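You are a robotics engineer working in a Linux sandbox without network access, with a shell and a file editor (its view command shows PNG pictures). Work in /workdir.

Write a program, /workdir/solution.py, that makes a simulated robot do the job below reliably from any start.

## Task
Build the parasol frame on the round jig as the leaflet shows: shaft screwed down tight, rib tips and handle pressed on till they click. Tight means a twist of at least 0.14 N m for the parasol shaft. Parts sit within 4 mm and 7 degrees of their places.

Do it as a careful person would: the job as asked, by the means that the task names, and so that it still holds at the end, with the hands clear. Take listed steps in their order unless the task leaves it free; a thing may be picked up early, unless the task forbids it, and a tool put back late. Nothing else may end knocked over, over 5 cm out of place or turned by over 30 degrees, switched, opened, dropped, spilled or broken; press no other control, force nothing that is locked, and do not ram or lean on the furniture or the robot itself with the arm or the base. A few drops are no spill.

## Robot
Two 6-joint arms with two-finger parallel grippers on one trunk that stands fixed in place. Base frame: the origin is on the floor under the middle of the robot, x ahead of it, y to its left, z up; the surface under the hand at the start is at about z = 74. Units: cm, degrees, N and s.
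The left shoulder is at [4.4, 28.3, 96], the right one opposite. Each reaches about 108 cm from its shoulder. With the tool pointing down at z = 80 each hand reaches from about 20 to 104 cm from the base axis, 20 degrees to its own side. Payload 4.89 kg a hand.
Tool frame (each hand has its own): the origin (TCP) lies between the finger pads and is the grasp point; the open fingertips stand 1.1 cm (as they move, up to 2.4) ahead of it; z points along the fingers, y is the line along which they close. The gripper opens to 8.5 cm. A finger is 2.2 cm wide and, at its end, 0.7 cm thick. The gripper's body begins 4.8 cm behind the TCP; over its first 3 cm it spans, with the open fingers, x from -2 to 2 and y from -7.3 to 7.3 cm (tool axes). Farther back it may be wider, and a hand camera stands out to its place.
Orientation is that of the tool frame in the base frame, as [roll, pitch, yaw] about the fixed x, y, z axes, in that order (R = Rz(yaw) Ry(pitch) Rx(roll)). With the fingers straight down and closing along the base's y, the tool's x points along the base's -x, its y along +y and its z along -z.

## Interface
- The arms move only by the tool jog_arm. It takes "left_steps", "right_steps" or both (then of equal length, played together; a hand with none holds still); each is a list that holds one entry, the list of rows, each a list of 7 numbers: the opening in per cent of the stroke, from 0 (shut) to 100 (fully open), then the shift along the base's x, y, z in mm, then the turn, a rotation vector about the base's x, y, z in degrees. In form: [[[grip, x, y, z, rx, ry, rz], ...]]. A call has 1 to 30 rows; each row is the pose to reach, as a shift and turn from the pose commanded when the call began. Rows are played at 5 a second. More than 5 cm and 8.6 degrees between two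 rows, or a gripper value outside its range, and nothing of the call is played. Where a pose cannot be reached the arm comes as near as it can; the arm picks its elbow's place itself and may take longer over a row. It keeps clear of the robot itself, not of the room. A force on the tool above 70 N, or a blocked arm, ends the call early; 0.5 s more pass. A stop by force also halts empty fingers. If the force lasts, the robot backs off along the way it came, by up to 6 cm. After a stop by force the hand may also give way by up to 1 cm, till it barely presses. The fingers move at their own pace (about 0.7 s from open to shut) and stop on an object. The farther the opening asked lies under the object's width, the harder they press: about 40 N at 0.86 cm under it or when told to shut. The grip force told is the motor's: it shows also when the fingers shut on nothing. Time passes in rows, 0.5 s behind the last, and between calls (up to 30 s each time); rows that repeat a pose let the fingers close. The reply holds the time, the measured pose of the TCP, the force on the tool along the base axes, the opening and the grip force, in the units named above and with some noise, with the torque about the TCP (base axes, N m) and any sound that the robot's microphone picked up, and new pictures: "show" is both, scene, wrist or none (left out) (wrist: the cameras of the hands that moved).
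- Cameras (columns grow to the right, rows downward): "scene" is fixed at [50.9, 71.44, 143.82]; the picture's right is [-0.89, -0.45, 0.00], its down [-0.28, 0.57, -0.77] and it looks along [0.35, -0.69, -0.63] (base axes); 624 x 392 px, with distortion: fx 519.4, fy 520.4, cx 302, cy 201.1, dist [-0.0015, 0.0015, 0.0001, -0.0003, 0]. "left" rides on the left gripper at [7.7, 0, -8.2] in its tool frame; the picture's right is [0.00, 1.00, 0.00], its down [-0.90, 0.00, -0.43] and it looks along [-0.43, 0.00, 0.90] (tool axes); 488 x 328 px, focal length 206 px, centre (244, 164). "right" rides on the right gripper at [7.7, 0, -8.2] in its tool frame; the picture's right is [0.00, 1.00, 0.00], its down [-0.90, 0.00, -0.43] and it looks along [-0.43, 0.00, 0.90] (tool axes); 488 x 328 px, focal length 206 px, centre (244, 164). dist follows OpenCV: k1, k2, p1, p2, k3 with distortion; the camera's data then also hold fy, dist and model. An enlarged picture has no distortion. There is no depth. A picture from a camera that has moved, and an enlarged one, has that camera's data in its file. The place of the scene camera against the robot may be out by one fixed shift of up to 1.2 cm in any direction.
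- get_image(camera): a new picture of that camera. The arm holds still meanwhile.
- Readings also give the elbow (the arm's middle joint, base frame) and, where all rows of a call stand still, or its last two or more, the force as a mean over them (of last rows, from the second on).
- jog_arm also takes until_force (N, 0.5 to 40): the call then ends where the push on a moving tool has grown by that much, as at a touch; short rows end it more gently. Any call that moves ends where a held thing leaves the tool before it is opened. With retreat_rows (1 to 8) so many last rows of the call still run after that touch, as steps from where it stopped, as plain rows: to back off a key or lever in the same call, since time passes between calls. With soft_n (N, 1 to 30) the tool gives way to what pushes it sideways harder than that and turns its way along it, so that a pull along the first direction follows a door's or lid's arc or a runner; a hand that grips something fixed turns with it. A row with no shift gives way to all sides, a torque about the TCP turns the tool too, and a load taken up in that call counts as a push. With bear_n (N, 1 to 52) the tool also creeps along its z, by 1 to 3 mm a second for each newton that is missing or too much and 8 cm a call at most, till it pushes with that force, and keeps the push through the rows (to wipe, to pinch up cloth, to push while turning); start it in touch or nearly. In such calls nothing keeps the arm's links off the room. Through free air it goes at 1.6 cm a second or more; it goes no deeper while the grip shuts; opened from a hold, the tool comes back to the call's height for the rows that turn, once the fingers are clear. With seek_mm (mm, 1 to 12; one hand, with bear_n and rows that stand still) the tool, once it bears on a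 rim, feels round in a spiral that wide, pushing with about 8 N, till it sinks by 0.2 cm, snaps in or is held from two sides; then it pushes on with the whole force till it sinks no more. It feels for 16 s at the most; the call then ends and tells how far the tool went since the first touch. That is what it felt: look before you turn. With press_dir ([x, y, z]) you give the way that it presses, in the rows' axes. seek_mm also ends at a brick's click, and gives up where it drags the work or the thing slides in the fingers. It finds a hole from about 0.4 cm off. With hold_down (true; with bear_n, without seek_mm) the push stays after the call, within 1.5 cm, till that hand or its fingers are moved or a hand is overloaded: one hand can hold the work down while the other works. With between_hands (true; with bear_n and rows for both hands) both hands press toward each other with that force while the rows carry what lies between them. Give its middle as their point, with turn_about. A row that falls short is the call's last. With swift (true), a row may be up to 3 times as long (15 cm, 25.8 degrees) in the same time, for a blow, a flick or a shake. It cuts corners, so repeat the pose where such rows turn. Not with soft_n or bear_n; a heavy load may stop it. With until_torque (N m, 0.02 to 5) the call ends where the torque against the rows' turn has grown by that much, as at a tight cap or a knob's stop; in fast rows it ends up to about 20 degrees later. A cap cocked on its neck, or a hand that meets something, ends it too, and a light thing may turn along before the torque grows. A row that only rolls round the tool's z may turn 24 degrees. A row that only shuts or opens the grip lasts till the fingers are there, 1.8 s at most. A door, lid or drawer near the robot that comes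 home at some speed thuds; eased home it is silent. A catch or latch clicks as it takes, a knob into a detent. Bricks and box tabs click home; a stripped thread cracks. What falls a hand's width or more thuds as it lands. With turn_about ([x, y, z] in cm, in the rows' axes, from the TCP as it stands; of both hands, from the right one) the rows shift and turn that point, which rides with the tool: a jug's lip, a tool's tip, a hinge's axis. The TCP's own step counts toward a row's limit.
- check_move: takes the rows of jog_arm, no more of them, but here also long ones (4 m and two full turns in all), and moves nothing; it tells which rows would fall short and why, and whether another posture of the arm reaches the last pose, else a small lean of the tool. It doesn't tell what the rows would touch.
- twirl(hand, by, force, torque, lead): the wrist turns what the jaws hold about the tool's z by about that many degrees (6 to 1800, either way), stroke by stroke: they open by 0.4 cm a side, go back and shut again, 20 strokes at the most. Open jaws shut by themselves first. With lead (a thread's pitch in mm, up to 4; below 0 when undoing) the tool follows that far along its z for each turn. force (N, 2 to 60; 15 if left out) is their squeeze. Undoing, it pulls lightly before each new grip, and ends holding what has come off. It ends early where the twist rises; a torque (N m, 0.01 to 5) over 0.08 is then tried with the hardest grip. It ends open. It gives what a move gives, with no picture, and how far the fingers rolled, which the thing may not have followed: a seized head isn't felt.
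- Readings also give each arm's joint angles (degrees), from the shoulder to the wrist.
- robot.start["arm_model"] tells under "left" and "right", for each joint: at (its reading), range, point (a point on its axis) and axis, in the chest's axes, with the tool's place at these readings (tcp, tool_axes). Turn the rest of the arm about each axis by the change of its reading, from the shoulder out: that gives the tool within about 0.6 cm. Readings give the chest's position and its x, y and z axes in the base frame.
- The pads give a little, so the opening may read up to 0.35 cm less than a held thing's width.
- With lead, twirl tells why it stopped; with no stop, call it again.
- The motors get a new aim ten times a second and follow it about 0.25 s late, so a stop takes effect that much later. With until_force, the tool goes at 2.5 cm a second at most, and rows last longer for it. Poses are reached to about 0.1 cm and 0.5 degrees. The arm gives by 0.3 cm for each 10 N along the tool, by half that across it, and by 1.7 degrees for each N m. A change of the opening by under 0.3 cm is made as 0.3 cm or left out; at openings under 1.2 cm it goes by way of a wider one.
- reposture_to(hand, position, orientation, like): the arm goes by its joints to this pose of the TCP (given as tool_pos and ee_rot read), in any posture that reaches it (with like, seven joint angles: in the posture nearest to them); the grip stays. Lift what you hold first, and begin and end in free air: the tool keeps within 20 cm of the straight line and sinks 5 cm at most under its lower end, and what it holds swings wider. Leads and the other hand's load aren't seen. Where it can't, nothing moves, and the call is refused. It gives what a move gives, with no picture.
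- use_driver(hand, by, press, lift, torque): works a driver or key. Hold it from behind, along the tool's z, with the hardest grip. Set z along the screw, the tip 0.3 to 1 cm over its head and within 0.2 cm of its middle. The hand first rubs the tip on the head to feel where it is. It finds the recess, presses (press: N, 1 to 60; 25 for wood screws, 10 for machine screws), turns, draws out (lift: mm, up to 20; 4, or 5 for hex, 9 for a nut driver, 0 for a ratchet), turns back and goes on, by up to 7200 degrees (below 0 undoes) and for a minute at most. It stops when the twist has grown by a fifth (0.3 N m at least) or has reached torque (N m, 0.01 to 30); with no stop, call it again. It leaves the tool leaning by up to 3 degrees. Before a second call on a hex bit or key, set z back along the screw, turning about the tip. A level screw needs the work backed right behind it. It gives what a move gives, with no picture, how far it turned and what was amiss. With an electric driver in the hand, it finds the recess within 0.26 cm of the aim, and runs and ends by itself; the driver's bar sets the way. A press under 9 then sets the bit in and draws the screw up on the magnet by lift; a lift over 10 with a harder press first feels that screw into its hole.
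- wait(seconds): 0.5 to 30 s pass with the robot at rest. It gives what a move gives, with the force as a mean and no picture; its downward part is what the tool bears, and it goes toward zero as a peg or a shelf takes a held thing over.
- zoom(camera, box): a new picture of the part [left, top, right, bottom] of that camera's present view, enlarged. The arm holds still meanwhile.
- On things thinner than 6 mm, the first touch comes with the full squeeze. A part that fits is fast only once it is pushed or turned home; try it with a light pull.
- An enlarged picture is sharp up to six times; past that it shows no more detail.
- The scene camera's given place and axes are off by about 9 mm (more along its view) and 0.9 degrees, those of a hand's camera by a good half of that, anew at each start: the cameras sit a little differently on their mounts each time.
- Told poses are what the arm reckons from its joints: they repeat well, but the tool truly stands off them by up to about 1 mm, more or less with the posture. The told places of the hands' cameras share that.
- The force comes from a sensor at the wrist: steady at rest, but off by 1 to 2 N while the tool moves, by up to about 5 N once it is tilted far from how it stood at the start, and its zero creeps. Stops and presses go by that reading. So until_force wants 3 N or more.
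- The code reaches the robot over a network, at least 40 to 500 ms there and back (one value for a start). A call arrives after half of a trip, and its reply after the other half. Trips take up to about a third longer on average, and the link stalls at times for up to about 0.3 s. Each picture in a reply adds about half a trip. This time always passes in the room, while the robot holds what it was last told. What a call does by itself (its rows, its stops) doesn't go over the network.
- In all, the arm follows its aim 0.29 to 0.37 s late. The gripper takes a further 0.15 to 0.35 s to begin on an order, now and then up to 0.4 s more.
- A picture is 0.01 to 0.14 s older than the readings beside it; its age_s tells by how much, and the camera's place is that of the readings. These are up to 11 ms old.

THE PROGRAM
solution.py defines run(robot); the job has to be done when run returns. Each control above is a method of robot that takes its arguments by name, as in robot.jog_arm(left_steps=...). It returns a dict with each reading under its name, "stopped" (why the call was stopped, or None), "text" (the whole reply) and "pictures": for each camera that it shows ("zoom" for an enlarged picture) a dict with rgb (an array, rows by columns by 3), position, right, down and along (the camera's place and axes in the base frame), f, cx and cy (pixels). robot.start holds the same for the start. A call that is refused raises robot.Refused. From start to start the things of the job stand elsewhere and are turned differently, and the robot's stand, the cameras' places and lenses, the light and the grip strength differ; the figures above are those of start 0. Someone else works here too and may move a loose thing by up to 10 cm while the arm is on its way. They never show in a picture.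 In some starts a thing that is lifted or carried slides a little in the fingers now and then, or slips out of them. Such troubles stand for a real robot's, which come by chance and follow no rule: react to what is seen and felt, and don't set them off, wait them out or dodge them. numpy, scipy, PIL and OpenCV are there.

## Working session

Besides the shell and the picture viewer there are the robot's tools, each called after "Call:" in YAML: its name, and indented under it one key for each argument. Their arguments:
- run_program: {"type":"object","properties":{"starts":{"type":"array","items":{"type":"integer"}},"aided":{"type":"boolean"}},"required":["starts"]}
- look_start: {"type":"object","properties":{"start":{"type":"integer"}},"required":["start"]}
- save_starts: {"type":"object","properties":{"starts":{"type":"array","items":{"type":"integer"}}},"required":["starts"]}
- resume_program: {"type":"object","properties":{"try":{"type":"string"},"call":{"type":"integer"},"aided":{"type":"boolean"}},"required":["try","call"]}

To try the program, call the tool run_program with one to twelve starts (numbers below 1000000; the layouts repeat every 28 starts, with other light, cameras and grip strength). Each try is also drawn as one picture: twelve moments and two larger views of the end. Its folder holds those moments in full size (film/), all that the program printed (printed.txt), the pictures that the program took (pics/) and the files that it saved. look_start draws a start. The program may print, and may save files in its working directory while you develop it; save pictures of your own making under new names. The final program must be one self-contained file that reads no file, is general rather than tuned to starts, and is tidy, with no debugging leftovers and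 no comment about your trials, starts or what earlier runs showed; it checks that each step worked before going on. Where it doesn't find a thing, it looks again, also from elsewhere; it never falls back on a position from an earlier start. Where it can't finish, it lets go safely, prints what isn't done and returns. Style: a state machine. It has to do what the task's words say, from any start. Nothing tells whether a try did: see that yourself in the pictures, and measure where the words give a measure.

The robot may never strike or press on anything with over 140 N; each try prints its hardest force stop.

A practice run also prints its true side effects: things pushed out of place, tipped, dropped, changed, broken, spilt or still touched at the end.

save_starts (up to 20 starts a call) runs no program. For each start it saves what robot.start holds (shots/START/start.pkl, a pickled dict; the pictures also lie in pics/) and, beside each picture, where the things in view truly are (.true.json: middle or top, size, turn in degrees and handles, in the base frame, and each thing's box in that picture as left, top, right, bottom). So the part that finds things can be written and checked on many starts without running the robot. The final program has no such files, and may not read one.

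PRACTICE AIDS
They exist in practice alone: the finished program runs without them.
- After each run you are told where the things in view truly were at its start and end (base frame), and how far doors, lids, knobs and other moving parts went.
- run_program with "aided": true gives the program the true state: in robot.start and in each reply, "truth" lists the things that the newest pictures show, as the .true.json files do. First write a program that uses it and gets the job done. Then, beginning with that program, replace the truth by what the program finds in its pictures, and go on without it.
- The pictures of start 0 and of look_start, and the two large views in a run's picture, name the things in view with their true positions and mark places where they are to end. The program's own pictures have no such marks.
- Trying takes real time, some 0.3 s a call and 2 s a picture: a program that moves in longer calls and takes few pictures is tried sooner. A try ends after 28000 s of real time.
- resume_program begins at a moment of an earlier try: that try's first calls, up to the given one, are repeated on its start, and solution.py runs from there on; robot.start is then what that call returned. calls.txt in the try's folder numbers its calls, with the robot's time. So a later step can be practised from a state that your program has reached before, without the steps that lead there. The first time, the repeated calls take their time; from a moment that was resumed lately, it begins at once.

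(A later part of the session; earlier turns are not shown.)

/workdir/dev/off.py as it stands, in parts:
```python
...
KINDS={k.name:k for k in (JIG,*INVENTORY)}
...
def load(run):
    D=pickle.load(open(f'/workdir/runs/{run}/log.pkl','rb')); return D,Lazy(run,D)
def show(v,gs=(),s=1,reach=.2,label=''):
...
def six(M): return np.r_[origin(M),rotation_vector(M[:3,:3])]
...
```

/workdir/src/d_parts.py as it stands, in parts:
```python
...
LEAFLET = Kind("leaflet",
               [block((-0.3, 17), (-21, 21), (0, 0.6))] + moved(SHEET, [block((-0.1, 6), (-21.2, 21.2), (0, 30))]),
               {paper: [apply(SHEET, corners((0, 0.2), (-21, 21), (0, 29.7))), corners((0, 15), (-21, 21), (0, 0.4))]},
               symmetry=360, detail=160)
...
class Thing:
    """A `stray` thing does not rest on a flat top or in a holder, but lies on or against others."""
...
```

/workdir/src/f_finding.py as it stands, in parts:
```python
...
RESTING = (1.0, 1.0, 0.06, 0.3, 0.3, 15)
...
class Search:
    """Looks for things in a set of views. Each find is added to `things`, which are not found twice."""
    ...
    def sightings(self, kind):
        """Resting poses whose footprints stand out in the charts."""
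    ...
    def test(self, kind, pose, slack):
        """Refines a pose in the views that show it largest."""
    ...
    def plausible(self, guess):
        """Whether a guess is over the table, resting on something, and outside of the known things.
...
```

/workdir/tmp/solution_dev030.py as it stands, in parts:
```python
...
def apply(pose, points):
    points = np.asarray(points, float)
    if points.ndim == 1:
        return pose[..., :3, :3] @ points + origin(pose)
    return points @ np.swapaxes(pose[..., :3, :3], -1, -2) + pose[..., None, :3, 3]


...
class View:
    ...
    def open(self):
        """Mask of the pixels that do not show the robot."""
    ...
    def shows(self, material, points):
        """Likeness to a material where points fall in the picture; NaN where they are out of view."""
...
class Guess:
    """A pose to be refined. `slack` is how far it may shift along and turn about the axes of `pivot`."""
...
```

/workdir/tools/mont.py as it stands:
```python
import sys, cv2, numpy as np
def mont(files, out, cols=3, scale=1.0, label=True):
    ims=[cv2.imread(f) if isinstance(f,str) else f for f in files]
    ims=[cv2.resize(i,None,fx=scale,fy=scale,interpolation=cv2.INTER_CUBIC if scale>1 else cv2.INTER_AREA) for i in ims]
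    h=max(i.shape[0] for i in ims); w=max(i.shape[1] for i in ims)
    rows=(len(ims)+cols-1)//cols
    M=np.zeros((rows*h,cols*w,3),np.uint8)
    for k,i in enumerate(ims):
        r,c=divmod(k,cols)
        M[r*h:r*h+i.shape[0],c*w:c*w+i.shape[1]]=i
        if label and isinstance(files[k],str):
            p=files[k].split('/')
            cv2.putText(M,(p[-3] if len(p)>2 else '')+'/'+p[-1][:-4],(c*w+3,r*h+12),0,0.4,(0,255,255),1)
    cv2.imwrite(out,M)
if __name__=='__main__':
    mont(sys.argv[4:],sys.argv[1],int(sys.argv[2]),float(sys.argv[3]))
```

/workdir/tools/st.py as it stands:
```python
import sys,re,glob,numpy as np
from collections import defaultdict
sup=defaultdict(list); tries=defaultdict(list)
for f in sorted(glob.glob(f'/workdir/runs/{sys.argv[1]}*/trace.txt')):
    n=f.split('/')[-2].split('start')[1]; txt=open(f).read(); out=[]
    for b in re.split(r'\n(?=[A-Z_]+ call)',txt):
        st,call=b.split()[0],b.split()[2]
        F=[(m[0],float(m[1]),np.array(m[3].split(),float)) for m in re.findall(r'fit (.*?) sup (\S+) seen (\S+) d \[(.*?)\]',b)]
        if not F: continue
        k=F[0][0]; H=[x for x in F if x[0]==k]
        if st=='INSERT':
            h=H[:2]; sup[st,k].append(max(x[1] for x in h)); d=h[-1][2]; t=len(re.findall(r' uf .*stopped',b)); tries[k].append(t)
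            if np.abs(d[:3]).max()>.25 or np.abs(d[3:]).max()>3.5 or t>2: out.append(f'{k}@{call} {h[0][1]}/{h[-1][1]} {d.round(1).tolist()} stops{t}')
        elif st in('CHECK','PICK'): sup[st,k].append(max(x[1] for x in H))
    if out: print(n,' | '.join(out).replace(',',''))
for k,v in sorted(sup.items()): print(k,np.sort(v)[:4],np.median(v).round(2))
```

Call:
run_program:
  starts: [140,141,142,143,144,145,146,147,148,149,150,151]

```text
start 140: the program ran to its end; ended at 3963 s after 1534 calls; force stops 0; side effects: none; picture: runs/042_start140/film.png
truly, at the start (base frame, cm): red crown middle [67.4, -12.4, 76.8], turned -132.0 degrees; parasol rib middle [82.2, 34.0, 78.2], turned -19.0 degrees; parasol rib middle [81.2, 31.0, 78.2], turned -19.0 degrees; parasol rib middle [80.2, 28.1, 78.2], turned -19.0 degrees; parasol rib middle [79.2, 25.2, 78.2], turned -19.0 degrees; parasol rib middle [78.2, 22.2, 78.2], turned -19.0 degrees; parasol rib middle [77.2, 19.3, 78.2], turned -19.0 degrees; keeper disc middle [97.6, -43.8, 74.4], turned -157.0 degrees; red runner middle [94.3, -7.9, 75.6], turned 33.0 degrees; red rib tip middle [67.8, -24.3, 75.2], turned -87.0 degrees; red rib tip middle [67.9, -27.4, 75.2], turned -87.0 degrees; red rib tip middle [68.1, -30.5, 75.2], turned -87.0 degrees; red rib tip middle [68.3, -33.6, 75.2], turned -87.0 degrees; red rib tip middle [68.4, -36.7, 75.2], turned -87.0 degrees; red rib tip middle [68.6, -39.8, 75.2], turned -87.0 degrees; parasol shaft middle [75.8, -25.2, 81.9], turned -91.0 degrees
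truly, at the end (base frame, cm): red crown middle [82.2, 1.0, 78.4], turned -90.0 degrees; parasol rib middle [73.7, 5.8, 80.7], turned 150.0 degrees; parasol rib middle [73.7, -3.9, 80.7], turned -150.0 degrees; parasol rib middle [82.2, -8.8, 80.7], turned -90.0 degrees; parasol rib middle [90.7, 5.9, 80.7], turned 30.0 degrees; parasol rib middle [90.8, -3.9, 80.7], turned -30.0 degrees; parasol rib middle [82.2, 10.8, 80.7], turned 91.0 degrees; keeper disc middle [82.2, 1.0, 79.5], turned -99.0 degrees; red runner middle [82.3, 1.0, 85.5], turned -48.0 degrees; red rib tip middle [66.2, 10.2, 82.7], turned 60.0 degrees; red rib tip middle [66.2, -8.3, 82.7], turned 121.0 degrees; red rib tip middle [98.3, 10.3, 82.8], turned -65.0 degrees; red rib tip middle [98.3, -8.3, 82.8], turned -114.0 degrees; red rib tip middle [82.2, 19.5, 82.8], turned -5.0 degrees; red rib tip middle [82.2, -17.6, 82.8], turned -180.0 degrees; parasol shaft middle [82.2, 1.0, 87.4], turned 71.0 degrees
SURVEY: a leaflet is not in sight
SURVEY: a leaflet is not in sight
INSERT: the left arm stopped on its way: stopped in row 15 (left hand): the held thing left the tool; the commanded pose is now the measured one
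INSERT: the right arm stopped on its way: stopped in row 20 (right hand): the held thing left the tool; the commanded pose is now the measured one
INSERT: the right arm stopped on its way: stopped in row 4 (right hand): the held thing left the tool; the commanded pose is now the measured one
INSERT: the right arm stopped on its way: stopped in row 14 (right hand): the held thing left the tool; the commanded pose is now the measured one
SET_DOWN: the left arm stopped on its way: stopped in row 3 (left hand): the held thing left the tool; the commanded pose is now the measured one
INSERT: the left arm stopped on its way: stopped in row 10 (left hand): the held thing left the tool; the commanded pose is now the measured one
INSERT: the left arm stopped on its way: stopped in row 3 (left hand): the held thing left the tool; the commanded pose is now the measured one
The parasol frame is built.
t 3962.9 calls 1534 cpu 593 MB 426

start 141: the program ran to its end; ended at 2217 s after 835 calls; force stops 0; side effects: none; picture: runs/042_start141/film.png
truly, at the start (base frame, cm): red crown middle [77.2, -28.9, 76.8], turned 161.0 degrees; parasol rib middle [86.8, 40.6, 78.2], turned 0.0 degrees; parasol rib middle [86.8, 37.5, 78.2], turned 0.0 degrees; parasol rib middle [86.8, 34.4, 78.2], turned 0.0 degrees; parasol rib middle [86.8, 31.3, 78.2], turned 0.0 degrees; parasol rib middle [86.8, 28.2, 78.2], turned 0.0 degrees; parasol rib middle [86.8, 25.1, 78.2], turned 0.0 degrees; keeper disc middle [66.3, -52.6, 74.4], turned -8.0 degrees; red runner middle [84.2, -18.7, 75.6], turned 24.0 degrees; red rib tip middle [68.2, -30.5, 75.2], turned -98.0 degrees; red rib tip middle [67.8, -33.6, 75.2], turned -98.0 degrees; red rib tip middle [67.4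, -36.6, 75.2], turned -98.0 degrees; red rib tip middle [66.9, -39.7, 75.2], turned -98.0 degrees; red rib tip middle [66.5, -42.8, 75.2], turned -98.0 degrees; red rib tip middle [66.0, -45.8, 75.2], turned -98.0 degrees; parasol shaft middle [93.2, -41.5, 81.9], turned -78.0 degrees
truly, at the end (base frame, cm): red crown middle [82.2, -4.0, 78.4], turned -90.0 degrees; parasol rib middle [73.7, 0.8, 80.7], turned 150.0 degrees; parasol rib middle [82.2, -13.8, 80.7], turned -90.0 degrees; parasol rib middle [90.7, -8.9, 80.7], turned -30.0 degrees; parasol rib middle [90.7, 0.9, 80.7], turned 30.0 degrees; parasol rib middle [73.7, -8.9, 80.7], turned -149.0 degrees; parasol rib middle [82.2, 5.8, 80.7], turned 90.0 degrees; keeper disc middle [82.2, -4.0, 79.5], turned 67.0 degrees; red runner middle [82.3, -4.0, 85.5], turned -89.0 degrees; red rib tip middle [82.2, 14.5, 82.8], turned -5.0 degrees; red rib tip middle [98.3, -13.3, 82.8], turned -114.0 degrees; red rib tip middle [98.3, 5.3, 82.8], turned -65.0 degrees; red rib tip middle [82.2, -22.6, 82.8], turned -180.0 degrees; red rib tip middle [66.2, -13.3, 82.7], turned 120.0 degrees; red rib tip middle [66.1, 5.2, 82.7], turned 60.0 degrees; parasol shaft middle [82.2, -4.0, 87.4], turned -140.0 degrees
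The parasol frame is built.
t 2217.3 calls 835 cpu 175 MB 276

start 142: the program ran to its end; ended at 2671 s after 963 calls; force stops 0; side effects: none; picture: runs/042_start142/film.png
truly, at the start (base frame, cm): red crown middle [71.6, -26.0, 76.8], turned 68.0 degrees; parasol rib middle [79.3, 31.9, 78.2], turned 23.0 degrees; parasol rib middle [80.5, 29.1, 78.2], turned 23.0 degrees; parasol rib middle [81.7, 26.2, 78.2], turned 23.0 degrees; parasol rib middle [82.9, 23.4, 78.2], turned 23.0 degrees; parasol rib middle [84.2, 20.5, 78.2], turned 23.0 degrees; parasol rib middle [85.4, 17.7, 78.2], turned 23.0 degrees; keeper disc middle [90.2, -28.2, 74.4], turned 21.0 degrees; red runner middle [86.2, -55.5, 75.6], turned -154.0 degrees; red rib tip middle [72.8, -37.6, 75.2], turned -74.0 degrees; red rib tip middle [73.6, -40.5, 75.2], turned -74.0 degrees; red rib tip middle [74.5, -43.5, 75.2], turned -74.0 degrees; red rib tip middle [75.4, -46.5, 75.2], turned -74.0 degrees; red rib tip middle [76.2, -49.5, 75.2], turned -74.0 degrees; red rib tip middle [77.1, -52.4, 75.2], turned -74.0 degrees; parasol shaft middle [96.6, -46.4, 81.9], turned -109.0 degrees
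truly, at the end (base frame, cm): red crown middle [82.2, -9.0, 78.4], turned -30.0 degrees; parasol rib middle [82.2, 0.8, 80.7], turned 90.0 degrees; parasol rib middle [73.8, -4.1, 80.7], turned 150.0 degrees; parasol rib middle [73.8, -13.9, 80.7], turned -150.0 degrees; parasol rib middle [90.7, -13.9, 80.7], turned -30.0 degrees; parasol rib middle [90.7, -4.1, 80.7], turned 30.0 degrees; parasol rib middle [82.2, -18.8, 80.7], turned -90.0 degrees; keeper disc middle [82.2, -9.0, 79.5], turned -110.0 degrees; red runner middle [82.2, -9.0, 85.5], turned -46.0 degrees; red rib tip middle [66.2, -18.3, 82.7], turned 120.0 degrees; red rib tip middle [98.3, -18.3, 82.8], turned -114.0 degrees; red rib tip middle [82.1, -27.5, 82.8], turned 180.0 degrees; red rib tip middle [98.3, 0.3, 82.8], turned -72.0 degrees; red rib tip middle [82.2, 9.5, 82.8], turned 1.0 degrees; red rib tip middle [66.1, 0.2, 82.7], turned 60.0 degrees; parasol shaft middle [82.2, -9.0, 87.4], turned -85.0 degrees
PICK: the rib has left the fingers
PICK: the handle is not where it was seen
The parasol frame is built.
t 2670.9 calls 963 cpu 245 MB 326

start 143: the program ran to its end; ended at 2546 s after 934 calls; force stops 0; side effects: none; picture: runs/042_start143/film.png
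truly, at the start (base frame, cm): red crown middle [95.3, -43.9, 76.8], turned 74.0 degrees; parasol rib middle [83.5, 43.5, 78.2], turned 1.0 degrees; parasol rib middle [83.6, 40.4, 78.2], turned 1.0 degrees; parasol rib middle [83.6, 37.3, 78.2], turned 1.0 degrees; parasol rib middle [83.7, 34.2, 78.2], turned 1.0 degrees; parasol rib middle [83.8, 31.1, 78.2], turned 1.0 degrees; parasol rib middle [83.8, 28.0, 78.2], turned 1.0 degrees; keeper disc middle [77.3, -21.7, 74.4], turned -76.0 degrees; red runner middle [89.9, -13.8, 75.6], turned 58.0 degrees; red rib tip middle [69.1, -25.2, 75.2], turned -92.0 degrees; red rib tip middle [69.0, -28.3, 75.2], turned -92.0 degrees; red rib tip middle [68.8, -31.4, 75.2], turned -92.0 degrees; red rib tip middle [68.7, -34.5, 75.2], turned -92.0 degrees; red rib tip middle [68.6, -37.6, 75.2], turned -92.0 degrees; red rib tip middle [68.5, -40.7, 75.2], turned -92.0 degrees; parasol shaft middle [82.4, -39.7, 81.9], turned -69.0 degrees
truly, at the end (base frame, cm): red crown middle [82.2, 1.0, 78.4], turned 150.0 degrees; parasol rib middle [90.7, 5.9, 80.7], turned 30.0 degrees; parasol rib middle [73.8, -3.9, 80.7], turned -150.0 degrees; parasol rib middle [82.2, -8.8, 80.7], turned -90.0 degrees; parasol rib middle [82.2, 10.8, 80.7], turned 91.0 degrees; parasol rib middle [90.8, -3.9, 80.7], turned -30.0 degrees; parasol rib middle [73.7, 5.9, 80.7], turned 150.0 degrees; keeper disc middle [82.2, 0.9, 79.5], turned -41.0 degrees; red runner middle [82.2, 1.0, 85.5], turned 51.0 degrees; red rib tip middle [98.3, 10.3, 82.8], turned -65.0 degrees; red rib tip middle [98.3, -8.3, 82.8], turned -114.0 degrees; red rib tip middle [82.1, 19.5, 82.8], turned -4.0 degrees; red rib tip middle [66.1, 10.2, 82.7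], turned 60.0 degrees; red rib tip middle [66.2, -8.3, 82.7], turned 120.0 degrees; parasol shaft middle [82.2, 1.0, 87.4], turned 21.0 degrees; red handle middle [82.2, 1.0, 95.3], turned -106.0 degrees
PICK: the crown is not where it was seen
The parasol frame is built.
t 2545.9 calls 934 cpu 232 MB 332

start 144: the program ran to its end; ended at 2589 s after 1003 calls; force stops 0; side effects: none; picture: runs/042_start144/film.png
truly, at the start (base frame, cm): red crown middle [77.0, -16.3, 76.8], turned -26.0 degrees; parasol rib middle [93.2, 30.0, 78.2], turned -29.0 degrees; parasol rib middle [91.7, 27.2, 78.2], turned -29.0 degrees; parasol rib middle [90.3, 24.5, 78.2], turned -29.0 degrees; parasol rib middle [88.8, 21.8, 78.2], turned -29.0 degrees; parasol rib middle [87.3, 19.1, 78.2], turned -29.0 degrees; parasol rib middle [85.8, 16.3, 78.2], turned -29.0 degrees; keeper disc middle [96.1, -53.1, 74.4], turned -15.0 degrees; red runner middle [74.1, -51.9, 75.6], turned 167.0 degrees; red rib tip middle [81.4, -26.6, 75.2], turned -82.0 degrees; red rib tip middle [81.8, -29.6, 75.2], turned -82.0 degrees; red rib tip middle [82.3, -32.7, 75.2], turned -82.0 degrees; red rib tip middle [82.7, -35.8, 75.2], turned -82.0 degrees; red rib tip middle [83.2, -38.8, 75.2], turned -82.0 degrees; red rib tip middle [83.6, -41.9, 75.2], turned -82.0 degrees; parasol shaft middle [101.4, -40.5, 81.9], turned -93.0 degrees
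truly, at the end (base frame, cm): red crown middle [92.2, -4.0, 78.4], turned -150.0 degrees; parasol rib middle [100.7, -8.9, 80.7], turned -30.0 degrees; parasol rib middle [92.2, -13.8, 80.7], turned -90.0 degrees; parasol rib middle [83.7, 0.8, 80.7], turned 150.0 degrees; parasol rib middle [83.7, -8.9, 80.7], turned -150.0 degrees; parasol rib middle [92.2, 5.8, 80.7], turned 90.0 degrees; parasol rib middle [100.7, 0.9, 80.7], turned 30.0 degrees; keeper disc middle [92.3, -4.0, 79.5], turned 79.0 degrees; red runner middle [92.2, -4.0, 85.5], turned -138.0 degrees; red rib tip middle [108.3, -13.3, 82.8], turned -100.0 degrees; red rib tip middle [108.2, 5.4, 82.8], turned -53.0 degrees; red rib tip middle [76.2, -13.3, 82.7], turned 120.0 degrees; red rib tip middle [76.1, 5.1, 82.7], turned 54.0 degrees; red rib tip middle [92.3, 14.5, 82.8], turned -12.0 degrees; red rib tip middle [92.3, -22.6, 82.8], turned -174.0 degrees; parasol shaft middle [92.2, -4.0, 87.4], turned -93.0 degrees
PICK: the crown is not where it was seen
The parasol frame is built.
t 2589.1 calls 1003 cpu 247 MB 411

start 145: the program ran to its end; ended at 2801 s after 1058 calls; force stops 0; side effects: none; picture: runs/042_start145/film.png
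truly, at the start (base frame, cm): red crown middle [72.1, -56.0, 76.8], turned -95.0 degrees; parasol rib middle [71.5, 26.3, 78.2], turned 9.0 degrees; parasol rib middle [72.0, 23.2, 78.2], turned 9.0 degrees; parasol rib middle [72.5, 20.2, 78.2], turned 9.0 degrees; parasol rib middle [73.1, 17.1, 78.2], turned 9.0 degrees; parasol rib middle [73.6, 14.1, 78.2], turned 9.0 degrees; parasol rib middle [74.1, 11.0, 78.2], turned 9.0 degrees; keeper disc middle [85.3, -30.5, 74.4], turned -158.0 degrees; red runner middle [91.7, -22.6, 75.6], turned -44.0 degrees; red rib tip middle [70.3, -31.0, 75.2], turned -87.0 degrees; red rib tip middle [70.5, -34.1, 75.2], turned -87.0 degrees; red rib tip middle [70.6, -37.2, 75.2], turned -87.0 degrees; red rib tip middle [70.8, -40.3, 75.2], turned -87.0 degrees; red rib tip middle [70.9, -43.4, 75.2], turned -87.0 degrees; red rib tip middle [71.1, -46.5, 75.2], turned -87.0 degrees; parasol shaft middle [86.1, -51.3, 81.9], turned -62.0 degrees
truly, at the end (base frame, cm): red crown middle [82.2, -9.0, 78.4], turned -30.0 degrees; parasol rib middle [82.2, 0.8, 80.7], turned 90.0 degrees; parasol rib middle [90.7, -13.9, 80.7], turned -30.0 degrees; parasol rib middle [90.7, -4.1, 80.7], turned 30.0 degrees; parasol rib middle [73.8, -13.9, 80.7], turned -150.0 degrees; parasol rib middle [73.7, -4.1, 80.7], turned 150.0 degrees; parasol rib middle [82.2, -18.8, 80.7], turned -90.0 degrees; keeper disc middle [82.2, -9.0, 79.5], turned -28.0 degrees; red runner middle [82.3, -9.1, 85.5], turned 88.0 degrees; red rib tip middle [82.1, -27.6, 82.8], turned 180.0 degrees; red rib tip middle [82.2, 9.5, 82.8], turned 12.0 degrees; red rib tip middle [66.2, -18.3, 82.7], turned 120.0 degrees; red rib tip middle [66.1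, 0.1, 82.7], turned 60.0 degrees; red rib tip middle [98.3, 0.3, 82.8], turned -151.0 degrees; red rib tip middle [98.3, -18.3, 82.8], turned -114.0 degrees; parasol shaft middle [82.2, -9.0, 87.4], turned 19.0 degrees
PICK: the keeper disc has left the fingers
PICK: the handle is not where it was seen
SET_DOWN: the rib tip has left the fingers
INSERT: the right arm stopped on its way: stopped in row 4 (right hand): the held thing left the tool; the commanded pose is now the measured one
The parasol frame is built.
t 2801.0 calls 1058 cpu 272 MB 329

start 146: the program ran to its end; ended at 2117 s after 794 calls; force stops 0; side effects: none; picture: runs/042_start146/film.png
truly, at the start (base frame, cm): red crown middle [92.9, -26.0, 76.8], turned -13.0 degrees; parasol rib middle [74.5, 29.9, 78.2], turned 16.0 degrees; parasol rib middle [75.4, 26.9, 78.2], turned 16.0 degrees; parasol rib middle [76.2, 23.9, 78.2], turned 16.0 degrees; parasol rib middle [77.1, 20.9, 78.2], turned 16.0 degrees; parasol rib middle [77.9, 18.0, 78.2], turned 16.0 degrees; parasol rib middle [78.8, 15.0, 78.2], turned 16.0 degrees; keeper disc middle [94.9, -53.0, 74.4], turned 68.0 degrees; red runner middle [81.8, -26.5, 75.6], turned -66.0 degrees; red rib tip middle [70.8, -36.7, 75.2], turned -81.0 degrees; red rib tip middle [71.3, -39.7, 75.2], turned -81.0 degrees; red rib tip middle [71.8, -42.8, 75.2], turned -81.0 degrees; red rib tip middle [72.3, -45.9, 75.2], turned -81.0 degrees; red rib tip middle [72.8, -48.9, 75.2], turned -81.0 degrees; red rib tip middle [73.2, -52.0, 75.2], turned -81.0 degrees; parasol shaft middle [101.8, -43.9, 81.9], turned -67.0 degrees
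truly, at the end (base frame, cm): red crown middle [82.2, -9.0, 78.4], turned -90.0 degrees; parasol rib middle [82.2, 0.8, 80.7], turned 90.0 degrees; parasol rib middle [73.7, -13.9, 80.7], turned -150.0 degrees; parasol rib middle [73.7, -4.2, 80.7], turned 150.0 degrees; parasol rib middle [90.8, -13.9, 80.7], turned -30.0 degrees; parasol rib middle [82.2, -18.8, 80.7], turned -90.0 degrees; parasol rib middle [90.7, -4.1, 80.7], turned 30.0 degrees; keeper disc middle [82.3, -9.0, 79.5], turned -100.0 degrees; red runner middle [82.3, -9.1, 85.5], turned 17.0 degrees; red rib tip middle [98.4, -18.2, 82.8], turned -114.0 degrees; red rib tip middle [66.2, -18.3, 82.7], turned 120.0 degrees; red rib tip middle [98.3, 0.3, 82.8], turned -47.0 degrees; red rib tip middle [82.2, -27.6, 82.8], turned -180.0 degrees; red rib tip middle [82.2, 9.5, 82.8], turned 1.0 degrees; red rib tip middle [66.1, 0.2, 82.7], turned 60.0 degrees; parasol shaft middle [82.2, -9.0, 87.4], turned 22.0 degrees
The parasol frame is built.
t 2117.3 calls 794 cpu 165 MB 274

start 147: the program ran to its end; ended at 2358 s after 943 calls; force stops 0; side effects: none; picture: runs/042_start147/film.png
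truly, at the start (base frame, cm): red crown middle [94.5, -41.6, 76.8], turned -54.0 degrees; parasol rib middle [84.1, 36.9, 78.2], turned 16.0 degrees; parasol rib middle [85.0, 33.9, 78.2], turned 16.0 degrees; parasol rib middle [85.8, 31.0, 78.2], turned 16.0 degrees; parasol rib middle [86.7, 28.0, 78.2], turned 16.0 degrees; parasol rib middle [87.5, 25.0, 78.2], turned 16.0 degrees; parasol rib middle [88.4, 22.0, 78.2], turned 16.0 degrees; keeper disc middle [75.7, -14.8, 74.4], turned 126.0 degrees; red runner middle [70.6, 2.4, 75.6], turned 41.0 degrees; red rib tip middle [72.2, -26.1, 75.2], turned -87.0 degrees; red rib tip middle [72.4, -29.2, 75.2], turned -87.0 degrees; red rib tip middle [72.6, -32.3, 75.2], turned -87.0 degrees; red rib tip middle [72.8, -35.4, 75.2], turned -87.0 degrees; red rib tip middle [72.9, -38.5, 75.2], turned -87.0 degrees; red rib tip middle [73.1, -41.6, 75.2], turned -87.0 degrees; parasol shaft middle [101.5, -28.4, 81.9], turned -127.0 degrees
truly, at the end (base frame, cm): red crown middle [87.2, 1.0, 78.4], turned 30.0 degrees; parasol rib middle [87.2, -8.8, 80.7], turned -90.0 degrees; parasol rib middle [78.7, -3.9, 80.7], turned -150.0 degrees; parasol rib middle [87.2, 10.8, 80.7], turned 91.0 degrees; parasol rib middle [95.7, 5.9, 80.7], turned 30.0 degrees; parasol rib middle [95.7, -3.9, 80.7], turned -30.0 degrees; parasol rib middle [78.7, 5.9, 80.7], turned 150.0 degrees; keeper disc middle [87.2, 1.0, 79.5], turned -14.0 degrees; red runner middle [87.3, 1.0, 85.5], turned -41.0 degrees; red rib tip middle [87.1, -17.6, 82.8], turned -175.0 degrees; red rib tip middle [103.2, 10.4, 82.8], turned -71.0 degrees; red rib tip middle [87.1, 19.5, 82.8], turned -10.0 degrees; red rib tip middle [103.3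, -8.3, 82.8], turned -100.0 degrees; red rib tip middle [71.2, -8.3, 82.7], turned 120.0 degrees; red rib tip middle [71.1, 10.2, 82.7], turned -100.0 degrees; parasol shaft middle [87.2, 1.0, 87.4], turned -117.0 degrees
SET_DOWN: the right arm stopped on its way: stopped in row 6 (right hand): the held thing left the tool; the commanded pose is now the measured one
The parasol frame is built.
t 2358.3 calls 943 cpu 174 MB 306

start 148: the program ran to its end; ended at 2312 s after 871 calls; force stops 0; side effects: none; picture: runs/042_start148/film.png
truly, at the start (base frame, cm): red crown middle [81.9, -21.5, 76.8], turned -141.0 degrees; parasol rib middle [88.0, 41.5, 78.2], turned -16.0 degrees; parasol rib middle [87.2, 38.5, 78.2], turned -16.0 degrees; parasol rib middle [86.3, 35.6, 78.2], turned -16.0 degrees; parasol rib middle [85.4, 32.6, 78.2], turned -16.0 degrees; parasol rib middle [84.6, 29.6, 78.2], turned -16.0 degrees; parasol rib middle [83.7, 26.6, 78.2], turned -16.0 degrees; keeper disc middle [76.7, -12.3, 74.4], turned -13.0 degrees; red runner middle [90.5, -36.6, 75.6], turned -123.0 degrees; red rib tip middle [73.0, -28.6, 75.2], turned -93.0 degrees; red rib tip middle [72.8, -31.7, 75.2], turned -93.0 degrees; red rib tip middle [72.7, -34.8, 75.2], turned -93.0 degrees; red rib tip middle [72.5, -37.9, 75.2], turned -93.0 degrees; red rib tip middle [72.4, -41.0, 75.2], turned -93.0 degrees; red rib tip middle [72.2, -44.1, 75.2], turned -93.0 degrees; parasol shaft middle [93.3, -26.5, 81.9], turned -83.0 degrees
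truly, at the end (base frame, cm): red crown middle [87.2, 1.0, 78.4], turned -90.0 degrees; parasol rib middle [78.7, 5.9, 80.7], turned 150.0 degrees; parasol rib middle [95.7, 5.9, 80.7], turned 30.0 degrees; parasol rib middle [95.7, -3.9, 80.7], turned -30.0 degrees; parasol rib middle [78.8, -3.9, 80.7], turned -149.0 degrees; parasol rib middle [87.2, -8.8, 80.7], turned -90.0 degrees; parasol rib middle [87.2, 10.8, 80.7], turned 91.0 degrees; keeper disc middle [87.2, 0.9, 79.5], turned -71.0 degrees; red runner middle [87.2, 1.1, 85.5], turned -44.0 degrees; red rib tip middle [103.3, 10.3, 82.8], turned -66.0 degrees; red rib tip middle [87.3, -17.6, 82.8], turned -173.0 degrees; red rib tip middle [103.3, -8.2, 82.8], turned -99.0 degrees; red rib tip middle [87.1, 19.5, 82.8], turned 1.0 degrees; red rib tip middle [71.2, -8.3, 82.7], turned 120.0 degrees; red rib tip middle [71.2, 10.2, 82.7], turned 80.0 degrees; parasol shaft middle [87.2, 1.0, 87.4], turned -76.0 degrees
The parasol frame is built.
t 2312.1 calls 871 cpu 190 MB 277

start 149: the program ran to its end; ended at 2327 s after 879 calls; force stops 0; side effects: none; picture: runs/042_start149/film.png
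truly, at the start (base frame, cm): red crown middle [83.7, -45.5, 76.8], turned 4.0 degrees; parasol rib middle [97.4, 42.2, 78.2], turned -22.0 degrees; parasol rib middle [96.2, 39.4, 78.2], turned -22.0 degrees; parasol rib middle [95.1, 36.5, 78.2], turned -22.0 degrees; parasol rib middle [94.0, 33.6, 78.2], turned -22.0 degrees; parasol rib middle [92.8, 30.7, 78.2], turned -22.0 degrees; parasol rib middle [91.7, 27.8, 78.2], turned -22.0 degrees; keeper disc middle [94.7, -16.6, 74.4], turned -92.0 degrees; red runner middle [74.3, -11.9, 75.6], turned 90.0 degrees; red rib tip middle [76.1, -26.1, 75.2], turned -98.0 degrees; red rib tip middle [75.7, -29.2, 75.2], turned -98.0 degrees; red rib tip middle [75.3, -32.3, 75.2], turned -98.0 degrees; red rib tip middle [74.8, -35.3, 75.2], turned -98.0 degrees; red rib tip middle [74.4, -38.4, 75.2], turned -98.0 degrees; red rib tip middle [74.0, -41.5, 75.2], turned -98.0 degrees; parasol shaft middle [86.0, -32.1, 81.9], turned -97.0 degrees
truly, at the end (base frame, cm): red crown middle [87.2, 1.0, 78.4], turned 30.0 degrees; parasol rib middle [87.2, -8.8, 80.7], turned -90.0 degrees; parasol rib middle [87.2, 10.8, 80.7], turned 90.0 degrees; parasol rib middle [78.8, -3.9, 80.7], turned -150.0 degrees; parasol rib middle [95.8, -3.9, 80.7], turned -30.0 degrees; parasol rib middle [78.8, 5.9, 80.7], turned 150.0 degrees; parasol rib middle [95.7, 5.9, 80.7], turned 30.0 degrees; keeper disc middle [87.3, 1.0, 79.5], turned -82.0 degrees; red runner middle [87.3, 1.0, 85.5], turned 15.0 degrees; red rib tip middle [87.1, 19.5, 82.8], turned 1.0 degrees; red rib tip middle [103.4, -8.2, 82.8], turned -99.0 degrees; red rib tip middle [103.3, 10.3, 82.8], turned -72.0 degrees; red rib tip middle [87.2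, -17.6, 82.8], turned -174.0 degrees; red rib tip middle [71.2, 10.3, 82.7], turned 60.0 degrees; red rib tip middle [71.2, -8.3, 82.7], turned 121.0 degrees; parasol shaft middle [87.2, 1.0, 87.4], turned -25.0 degrees
PICK: the crown is not where it was seen
The parasol frame is built.
t 2327.3 calls 879 cpu 201 MB 326

start 150: the program ran to its end; ended at 3695 s after 1365 calls; force stops 0; side effects: none; picture: runs/042_start150/film.png
truly, at the start (base frame, cm): red crown middle [71.7, -57.8, 76.8], turned 110.0 degrees; parasol rib middle [81.7, 33.5, 78.2], turned 24.0 degrees; parasol rib middle [83.0, 30.7, 78.2], turned 24.0 degrees; parasol rib middle [84.2, 27.9, 78.2], turned 24.0 degrees; parasol rib middle [85.5, 25.0, 78.2], turned 24.0 degrees; parasol rib middle [86.7, 22.2, 78.2], turned 24.0 degrees; parasol rib middle [88.0, 19.4, 78.2], turned 24.0 degrees; keeper disc middle [74.6, -47.9, 74.4], turned -108.0 degrees; red runner middle [101.9, -48.6, 75.6], turned 91.0 degrees; red rib tip middle [85.5, -40.4, 75.2], turned -91.0 degrees; red rib tip middle [85.5, -43.5, 75.2], turned -91.0 degrees; red rib tip middle [85.4, -46.6, 75.2], turned -91.0 degrees; red rib tip middle [85.3, -49.7, 75.2], turned -91.0 degrees; red rib tip middle [85.3, -52.8, 75.2], turned -91.0 degrees; red rib tip middle [85.2, -55.9, 75.2], turned -91.0 degrees; parasol shaft middle [106.4, -35.5, 81.9], turned -60.0 degrees
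truly, at the end (base frame, cm): red crown middle [87.2, -9.0, 78.4], turned -150.0 degrees; parasol rib middle [87.2, 0.8, 80.7], turned 90.0 degrees; parasol rib middle [78.7, -13.9, 80.7], turned -150.0 degrees; parasol rib middle [78.8, -4.1, 80.7], turned 150.0 degrees; parasol rib middle [95.7, -4.1, 80.7], turned 30.0 degrees; parasol rib middle [95.7, -13.9, 80.7], turned -30.0 degrees; parasol rib middle [87.2, -18.8, 80.7], turned -90.0 degrees; keeper disc middle [87.2, -9.1, 79.5], turned -16.0 degrees; red runner middle [87.2, -9.0, 85.5], turned -170.0 degrees; red rib tip middle [87.3, -27.6, 82.8], turned -180.0 degrees; red rib tip middle [103.3, 0.3, 82.8], turned -79.0 degrees; red rib tip middle [71.2, -18.3, 82.7], turned -92.0 degrees; red rib tip middle [103.3, -18.3, 82.8], turned -108.0 degrees; red rib tip middle [71.2, 0.2, 82.7], turned 60.0 degrees; red rib tip middle [87.2, 9.5, 82.8], turned -5.0 degrees; parasol shaft middle [87.2, -9.0, 87.4], turned -11.0 degrees
SET_DOWN: the right arm stopped on its way: stopped in row 5 (right hand): the held thing left the tool; the commanded pose is now the measured one
INSERT: the right arm stopped on its way: stopped in row 6 (right hand): the held thing left the tool; the commanded pose is now the measured one
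The parasol frame is built.
t 3694.9 calls 1365 cpu 359 MB 315

start 151: the program ran to its end; ended at 2439 s after 912 calls; force stops 0; side effects: none; picture: runs/042_start151/film.png
truly, at the start (base frame, cm): red crown middle [91.4, -31.1, 76.8], turned 86.0 degrees; parasol rib middle [83.1, 31.1, 78.2], turned -5.0 degrees; parasol rib middle [82.8, 28.0, 78.2], turned -5.0 degrees; parasol rib middle [82.6, 24.9, 78.2], turned -5.0 degrees; parasol rib middle [82.3, 21.8, 78.2], turned -5.0 degrees; parasol rib middle [82.1, 18.7, 78.2], turned -5.0 degrees; parasol rib middle [81.8, 15.6, 78.2], turned -5.0 degrees; keeper disc middle [94.4, -60.4, 74.4], turned -85.0 degrees; red runner middle [88.3, -37.7, 75.6], turned -101.0 degrees; red rib tip middle [79.8, -36.7, 75.2], turned -119.0 degrees; red rib tip middle [78.3, -39.4, 75.2], turned -119.0 degrees; red rib tip middle [76.8, -42.1, 75.2], turned -119.0 degrees; red rib tip middle [75.3, -44.8, 75.2], turned -119.0 degrees; red rib tip middle [73.7, -47.5, 75.2], turned -119.0 degrees; red rib tip middle [72.2, -50.2, 75.2], turned -119.0 degrees; parasol shaft middle [105.5, -49.9, 81.9], turned -80.0 degrees
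truly, at the end (base frame, cm): red crown middle [87.2, -14.0, 78.4], turned -30.0 degrees; parasol rib middle [87.2, -4.2, 80.7], turned 91.0 degrees; parasol rib middle [95.7, -18.9, 80.7], turned -30.0 degrees; parasol rib middle [95.7, -9.1, 80.7], turned 30.0 degrees; parasol rib middle [87.2, -23.8, 80.7], turned -90.0 degrees; parasol rib middle [78.7, -9.1, 80.7], turned 150.0 degrees; parasol rib middle [78.8, -18.9, 80.7], turned -150.0 degrees; keeper disc middle [87.2, -13.9, 79.5], turned -100.0 degrees; red runner middle [87.2, -14.0, 85.5], turned -107.0 degrees; red rib tip middle [71.1, -4.9, 82.7], turned 60.0 degrees; red rib tip middle [103.3, -23.3, 82.8], turned -114.0 degrees; red rib tip middle [87.2, -32.6, 82.8], turned -179.0 degrees; red rib tip middle [103.3, -4.7, 82.8], turned -81.0 degrees; red rib tip middle [87.2, 4.5, 82.8], turned -5.0 degrees; red rib tip middle [71.2, -23.3, 82.7], turned 120.0 degrees; parasol shaft middle [87.2, -14.0, 87.4], turned -147.0 degrees
PICK: the shaft is not where it was seen
The parasol frame is built.
t 2438.5 calls 912 cpu 240 MB 306
```

View /workdir/runs/042_start143/film.png

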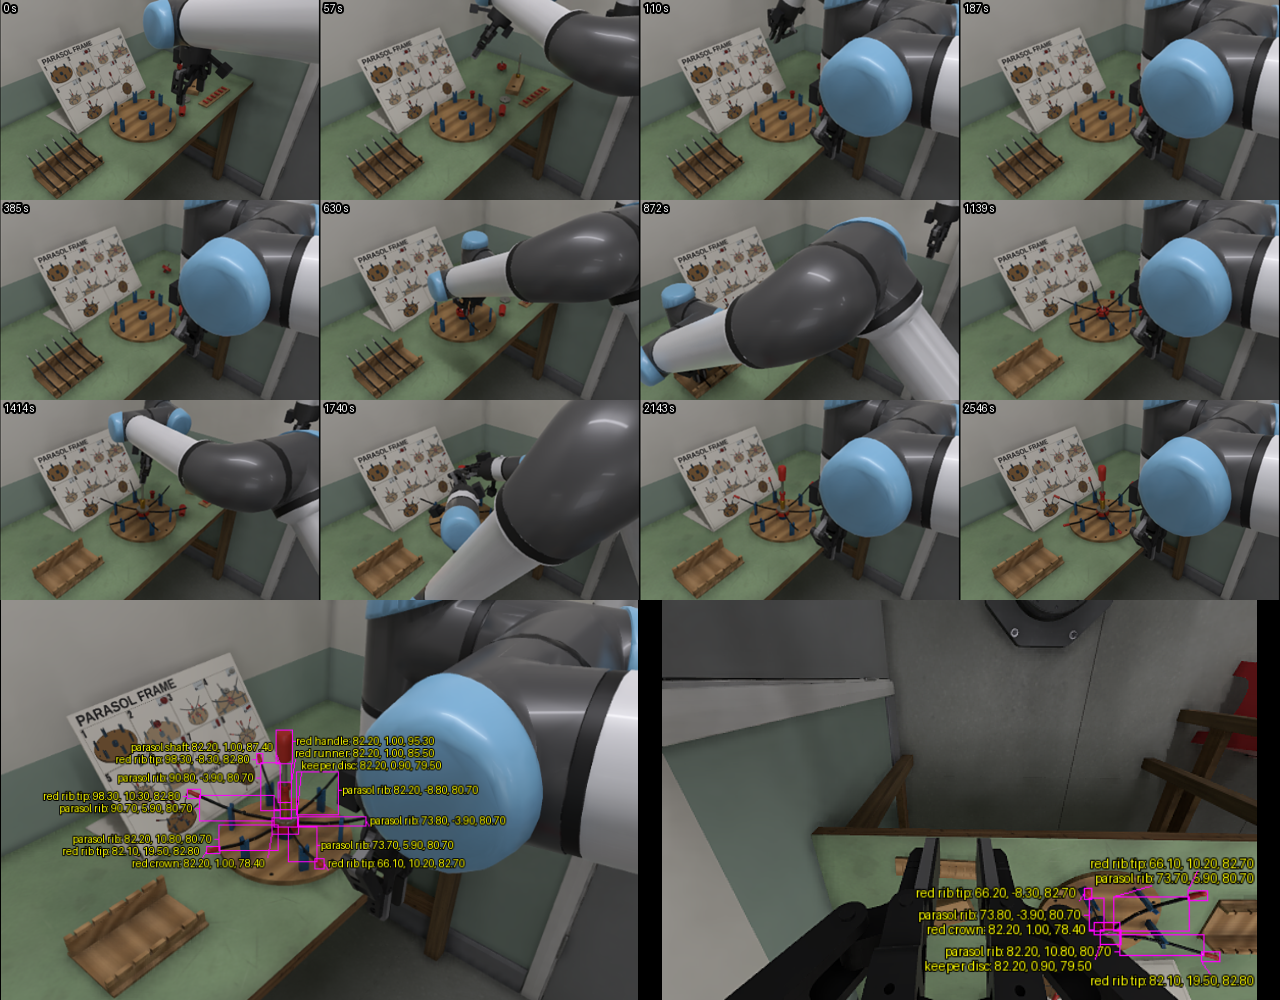

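```bash
cd /workdir && tools/tr 042_start140 0 200 s | head -30; grep -n '!!\|found' runs/042_start140/trace.txt | cut -c1-150; cat tmp/st.py; python3 tmp/st.py 'runs/042_*/trace.txt'
```

```text
ORIENT call 0 t .0
SURVEY call 43 t 111.6
 found leaflet None
 !! a leaflet is not in sight
RECOVER call 78 t 186.8
SURVEY call 78 t 186.8
 found leaflet None
 !! a leaflet is not in sight
RECOVER call 108 t 278.1
SURVEY call 108 t 278.1
MAKE_ROOM call 140 t 367.1
 leg left crown w 5.2 c .0 lean .0 .0 [ 67.37 -12.38 74.01] [82.27 .93 75.59]
PICK call 140 t 367.1
 fit crown sup .86 seen 1.00 d [ .06 .01 .06 .04 -.02 .22]
 fit crown sup .85 seen 1.00 d [-.01 -.01 .02 .02 -.01 -5.96]
 fit crown sup .85 seen 1.00 d [ -.01 -.01 .02 .01 -.01 -11.93]
 fit crown sup .64 seen 1.00 d [-.01 -.01 .02 .01 -.02 -.69]
 fit crown sup .65 seen 1.00 d [-.01 -.01 .02 .01 -.02 -2.4 ]
 fit crown sup .65 seen 1.00 d [-.01 -. .02 -. -.02 -3.48]
 fit crown sup .64 seen 1.00 d [-.02 -. .02 . -.02 -3.99]
 fit crown sup .65 seen 1.00 d [-.02 -. .02 -. -.02 -3.3 ]
 fit crown sup .85 seen 1.00 d [-.01 . .02 .02 -.01 11.86]
 fit crown sup .85 seen 1.00 d [-.01 . .02 .02 -.02 5.89]
HOVER call 146 t 414.8
INSERT call 146 t 414.8
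 !! the left arm stopped on its way: stopped in row 15 (left hand): the held thing left the tool; the commanded pose is now the measured one
RECOVER call 148 t 424.4
SURVEY call 149 t 426.2
 found crown (array([77.87 -6.67 76.89]) 'flat' np.float64(43.0))
 leg right crown w 5.2 c .0 lean 13.0 30.0 [76.92 -6.02 75.64] [82.27 .93 75.59]
81:  found leaflet None
82:  !! a leaflet is not in sight
115:  found leaflet None
116:  !! a leaflet is not in sight
175:  !! the left arm stopped on its way: stopped in row 15 (left hand): the held thing left the tool; the commanded pose is now the measured one
221:  found crown (array([77.87, -6.67, 76.89]), 'flat', np.float64(43.0))
245:  !! the right arm stopped on its way: stopped in row 20 (right hand): the held thing left the tool; the commanded pose is now the measured one
293:  found crown (array([88.1 , -3.09, 76.93]), 'flat', np.float64(42.0))
667:  found leaflet None
668:  found keeper disc (array([ 97.75, -43.91,  74.87]), 'flat', np.float64(0.0))
685:  !! the right arm stopped on its way: stopped in row 4 (right hand): the held thing left the tool; the commanded pose is now the measured one
733:  found keeper disc (array([ 95.72, -33.63,  74.83]), 'flat', np.float64(0.0))
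1036:  !! the right arm stopped on its way: stopped in row 14 (right hand): the held thing left the tool; the commanded pose is now the measured one
1082:  found handle (array([ 87.02, -16.92,  76.76]), 'flat', np.float64(0.0))
1230:  !! the left arm stopped on its way: stopped in row 3 (left hand): the held thing left the tool; the commanded pose is now the measured one
1276:  found rib tip (array([73.69, 23.44, 75.06]), 'flat', np.float64(91.0))
1277:  found rib tip (array([ 68.29, -36.83,  75.27]), 'flat', np.float64(89.0))
1278:  found rib tip (array([ 68.46, -39.97,  75.25]), 'flat', np.float64(89.0))
1279:  found rib tip (array([ 68.02, -30.63,  75.27]), 'flat', np.float64(89.0))
1280:  found rib tip (array([ 67.99, -27.49,  75.28]), 'flat', np.float64(91.0))
1317:  !! the left arm stopped on its way: stopped in row 10 (left hand): the held thing left the tool; the commanded pose is now the measured one
1363:  found rib tip (array([ 68.43, -36.83,  75.31]), 'flat', np.float64(91.0))
1364:  found rib tip (array([85.59, 13.29, 75.68]), 'flat', np.float64(91.0))
1365:  found rib tip (array([73.71, 23.54, 75.14]), 'flat', np.float64(89.0))
1366:  found rib tip (array([ 68.12, -30.6 ,  75.31]), 'flat', np.float64(89.0))
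1367:  found rib tip (array([ 68.58, -40.  ,  75.33]), 'flat', np.float64(91.0))
1638:  found rib tip (array([73.67, 23.5 , 75.04]), 'flat', np.float64(89.0))
1639:  found rib tip (array([86.28, 13.27, 75.69]), 'flat', np.float64(89.0))
1692:  found rib tip (array([86.29, 13.14, 75.65]), 'flat', np.float64(91.0))
1693:  found rib tip (array([72.36, 20.69, 75.11]), 'flat', np.float64(89.0))
1749:  found rib tip (array([86.89, 12.  , 75.72]), 'flat', np.float64(91.0))
1750:  found rib tip (array([72.35, 20.66, 75.05]), 'flat', np.float64(91.0))
1767:  !! the left arm stopped on its way: stopped in row 3 (left hand): the held thing left the tool; the commanded pose is now the measured one
1813:  found rib tip (array([93.25, 15.36, 74.45]), 'flat', np.float64(91.0))
1814:  found rib tip (array([72.38, 20.68, 75.05]), 'flat', np.float64(91.0))
1921:  found rib tip (array([73.18, 23.35, 75.11]), 'flat', np.float64(89.0))
1975:  found rib tip (array([71.99, 20.89, 75.06]), 'flat', np.float64(89.0))
import re,glob,sys,collections,pickle
st=collections.defaultdict(collections.Counter); cases=[]
for f in sorted(glob.glob(sys.argv[1])):
    L=open(f).read().split('\n'); kind=None; i=0
    while i<len(L):
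        m=re.match(r'  leg (\w+) (.*?) w ',L[i])
        if m: kind=m.group(2); side=m.group(1)
        if L[i].startswith('INSERT'):
            j=i+1; n=0; pics=[]; seen=False
            while j<len(L) and not re.match('[A-Z]',L[j]):
                if 'hold d' in L[j]: seen=True
                m=re.match(r'     \d+ [lr] (\d+) uf',L[j])
                if m and seen and int(m.group(1))>=15 and kind!='runner' and kind !='handle': n+=1
                m=re.search(r'pic (\d+)',L[j])
                if m: pics.append(int(m.group(1)))
                j+=1
            st[kind][n]+=1
            if kind=='rib tip' and n: cases.append((f.split('/')[1],pics,n,side))
        i+=1
for k,v in st.items(): print(k,sorted(v.items()))
print([c for c in cases if c[2]>1]); pickle.dump(cases,open('tmp/tipcases.pkl','wb'))
crown [(0, 2), (1, 12)]
rib [(1, 73), (2, 1), (3, 1)]
keeper disc [(0, 1), (1, 12)]
shaft [(1, 12)]
runner [(0, 12)]
handle [(0, 13)]
rib tip [(0, 4), (1, 71), (2, 1)]
[('042_start140', [275, 276], 2, 'right')]
```

```bash
cd /workdir && ls runs/042_start143/film | tail -4 && python3 - <<'E'
import cv2,glob
f=sorted(glob.glob('/workdir/runs/042_start143/film/*'))
im=cv2.imread([x for x in f if 'scene' in x][-1] if any('scene' in x for x in f) else f[-1]); print(im.shape)
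cv2.imwrite('/workdir/tmp/m2.png',cv2.resize(im[100:300,170:400],None,fx=4,fy=4,interpolation=cv2.INTER_CUBIC))
E
cat > tmp/d7.py <<'E'
exec(open('/workdir/dev/off.py').read())
D,L=load(sys.argv[1]); a,b=int(sys.argv[2]),int(sys.argv[3])
idx=[i for i,l in enumerate(D['log']) if a<l['call']<=b and l['tag']=='survey']
views=[L[i] for i in idx]
S=D['snaps'][min(D['snaps'])]
old=[Thing(KINDS[n],np.array(p)) for n,p in S['things']]
lf=[t for t in old if t.kind is LEAFLET][0]; print(six(lf.pose),S['table'])
s=Search(views,np.array(S['table']),old[:1])
for p in s.sightings(LEAFLET)+[lf.pose]:
    g=s.test(LEAFLET,p,RESTING); print(six(p),six(g.pose),round(g.support,2),round(g.seen,2),s.plausible(g))
vs=[v for v in views if np.isfinite(v.shows(green, apply(lf.pose, LEAFLET.points))).mean() > 0.4]
mont([show(v,[Guess(LEAFLET,g.pose,RESTING,around=s.solids)],1) for v in vs[:9]],'/workdir/tmp/m.png',3,1)
E
OMP_NUM_THREADS=1 timeout 300 python3 tmp/d7.py 042_start140 78 108;OMP_NUM_THREADS=1 timeout 300 python3 tmp/d7.py 042_start140 43 78
```

```text
08_1414s.png
09_1740s.png
10_2143s.png
11_2546s.png
(400, 640, 3)
[99.64  3.85 74.1   0.43  0.1  -0.34] [[61.5, -59.0, 73.99339175444447], [120.0, 61.0, 73.99339175444447]]
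[113.44 -22.72  73.99   0.     0.    83.8 ] [113.44 -22.31  73.99  -0.01  -0.01  82.54] 0.06 0.5 False
[115.25  -8.28  73.99  -0.    -0.   -95.72] [ 116.2    -8.91   73.99   -0.02   -0.02 -102.24] 0.06 0.44 False
[113.17  14.3   73.99   0.     0.   170.81] [115.    15.13  74.     0.01   0.   179.09] 0.22 1.0 True
[98.57 16.89 73.99  0.    0.   -8.71] [99.91 16.51 74.02 -0.02  0.03 -0.66] 0.23 1.19 True
[115.37 -23.96  73.99   0.     0.    96.69] [116.13 -24.41  74.    -0.01   0.   101.46] 0.1 0.33 False
[97.24 16.05 73.99  0.    0.   -2.26] [99.89 16.56 74.02 -0.03  0.02 -0.65] 0.23 1.19 True
[101.87  17.53  73.99   0.     0.   -28.04] [101.67  17.86  73.99  -0.03  -0.01 -26.82] 0.18 0.56 True
[115.1   10.66  73.99   0.     0.   151.48] [114.55  11.    73.99   0.02   0.01 151.83] 0.13 0.64 True
[99.64  3.85 74.1   0.43  0.1  -0.34] [99.61  3.99 74.15  0.44  0.14 -0.42] 0.82 0.75 True
[99.64  3.85 74.1   0.43  0.1  -0.34] [[61.5, -59.0, 73.99339175444447], [120.0, 61.0, 73.99339175444447]]
[114.53  14.49  73.99   0.     0.    90.24] [114.39  15.03  73.99   0.02  -0.02  89.21] 0.06 0.93 False
[114.95  13.25  73.99   0.     0.    93.46] [115.01  13.07  74.    -0.01   0.01  93.83] 0.04 1.12 False
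[114.41  29.51  73.99   0.     0.   -89.28] [113.5   29.43  73.99   0.    -0.   -81.62] 0.03 0.81 False
[114.53 -21.26  73.99   0.     0.    90.24] [114.16 -21.28  73.99  -0.03   0.01  89.91] 0.04 2.37 False
[114.83  -6.75  73.99  -0.    -0.   -92.5 ] [115.37  -6.62  74.     0.     0.02 -91.48] 0.05 2.46 False
[97.49 -7.5  73.99  0.    0.    0.  ] [99.3  -7.3  74.03  0.05  0.05 -0.97] 0.3 1.87 True
[ 112.51   -7.44   73.99   -0.     -0.   -179.52] [114.39  -7.36  74.01   0.03  -0.03 178.89] 0.2 1.85 True
[115.67  -5.58  73.99  -0.    -0.   -98.95] [116.4   -5.27  74.    -0.01   0.02 -98.75] 0.05 1.95 False
[99.64  3.85 74.1   0.43  0.1  -0.34] [99.37  3.84 74.16  0.27  0.18 -0.99] 0.6 1.64 True
```

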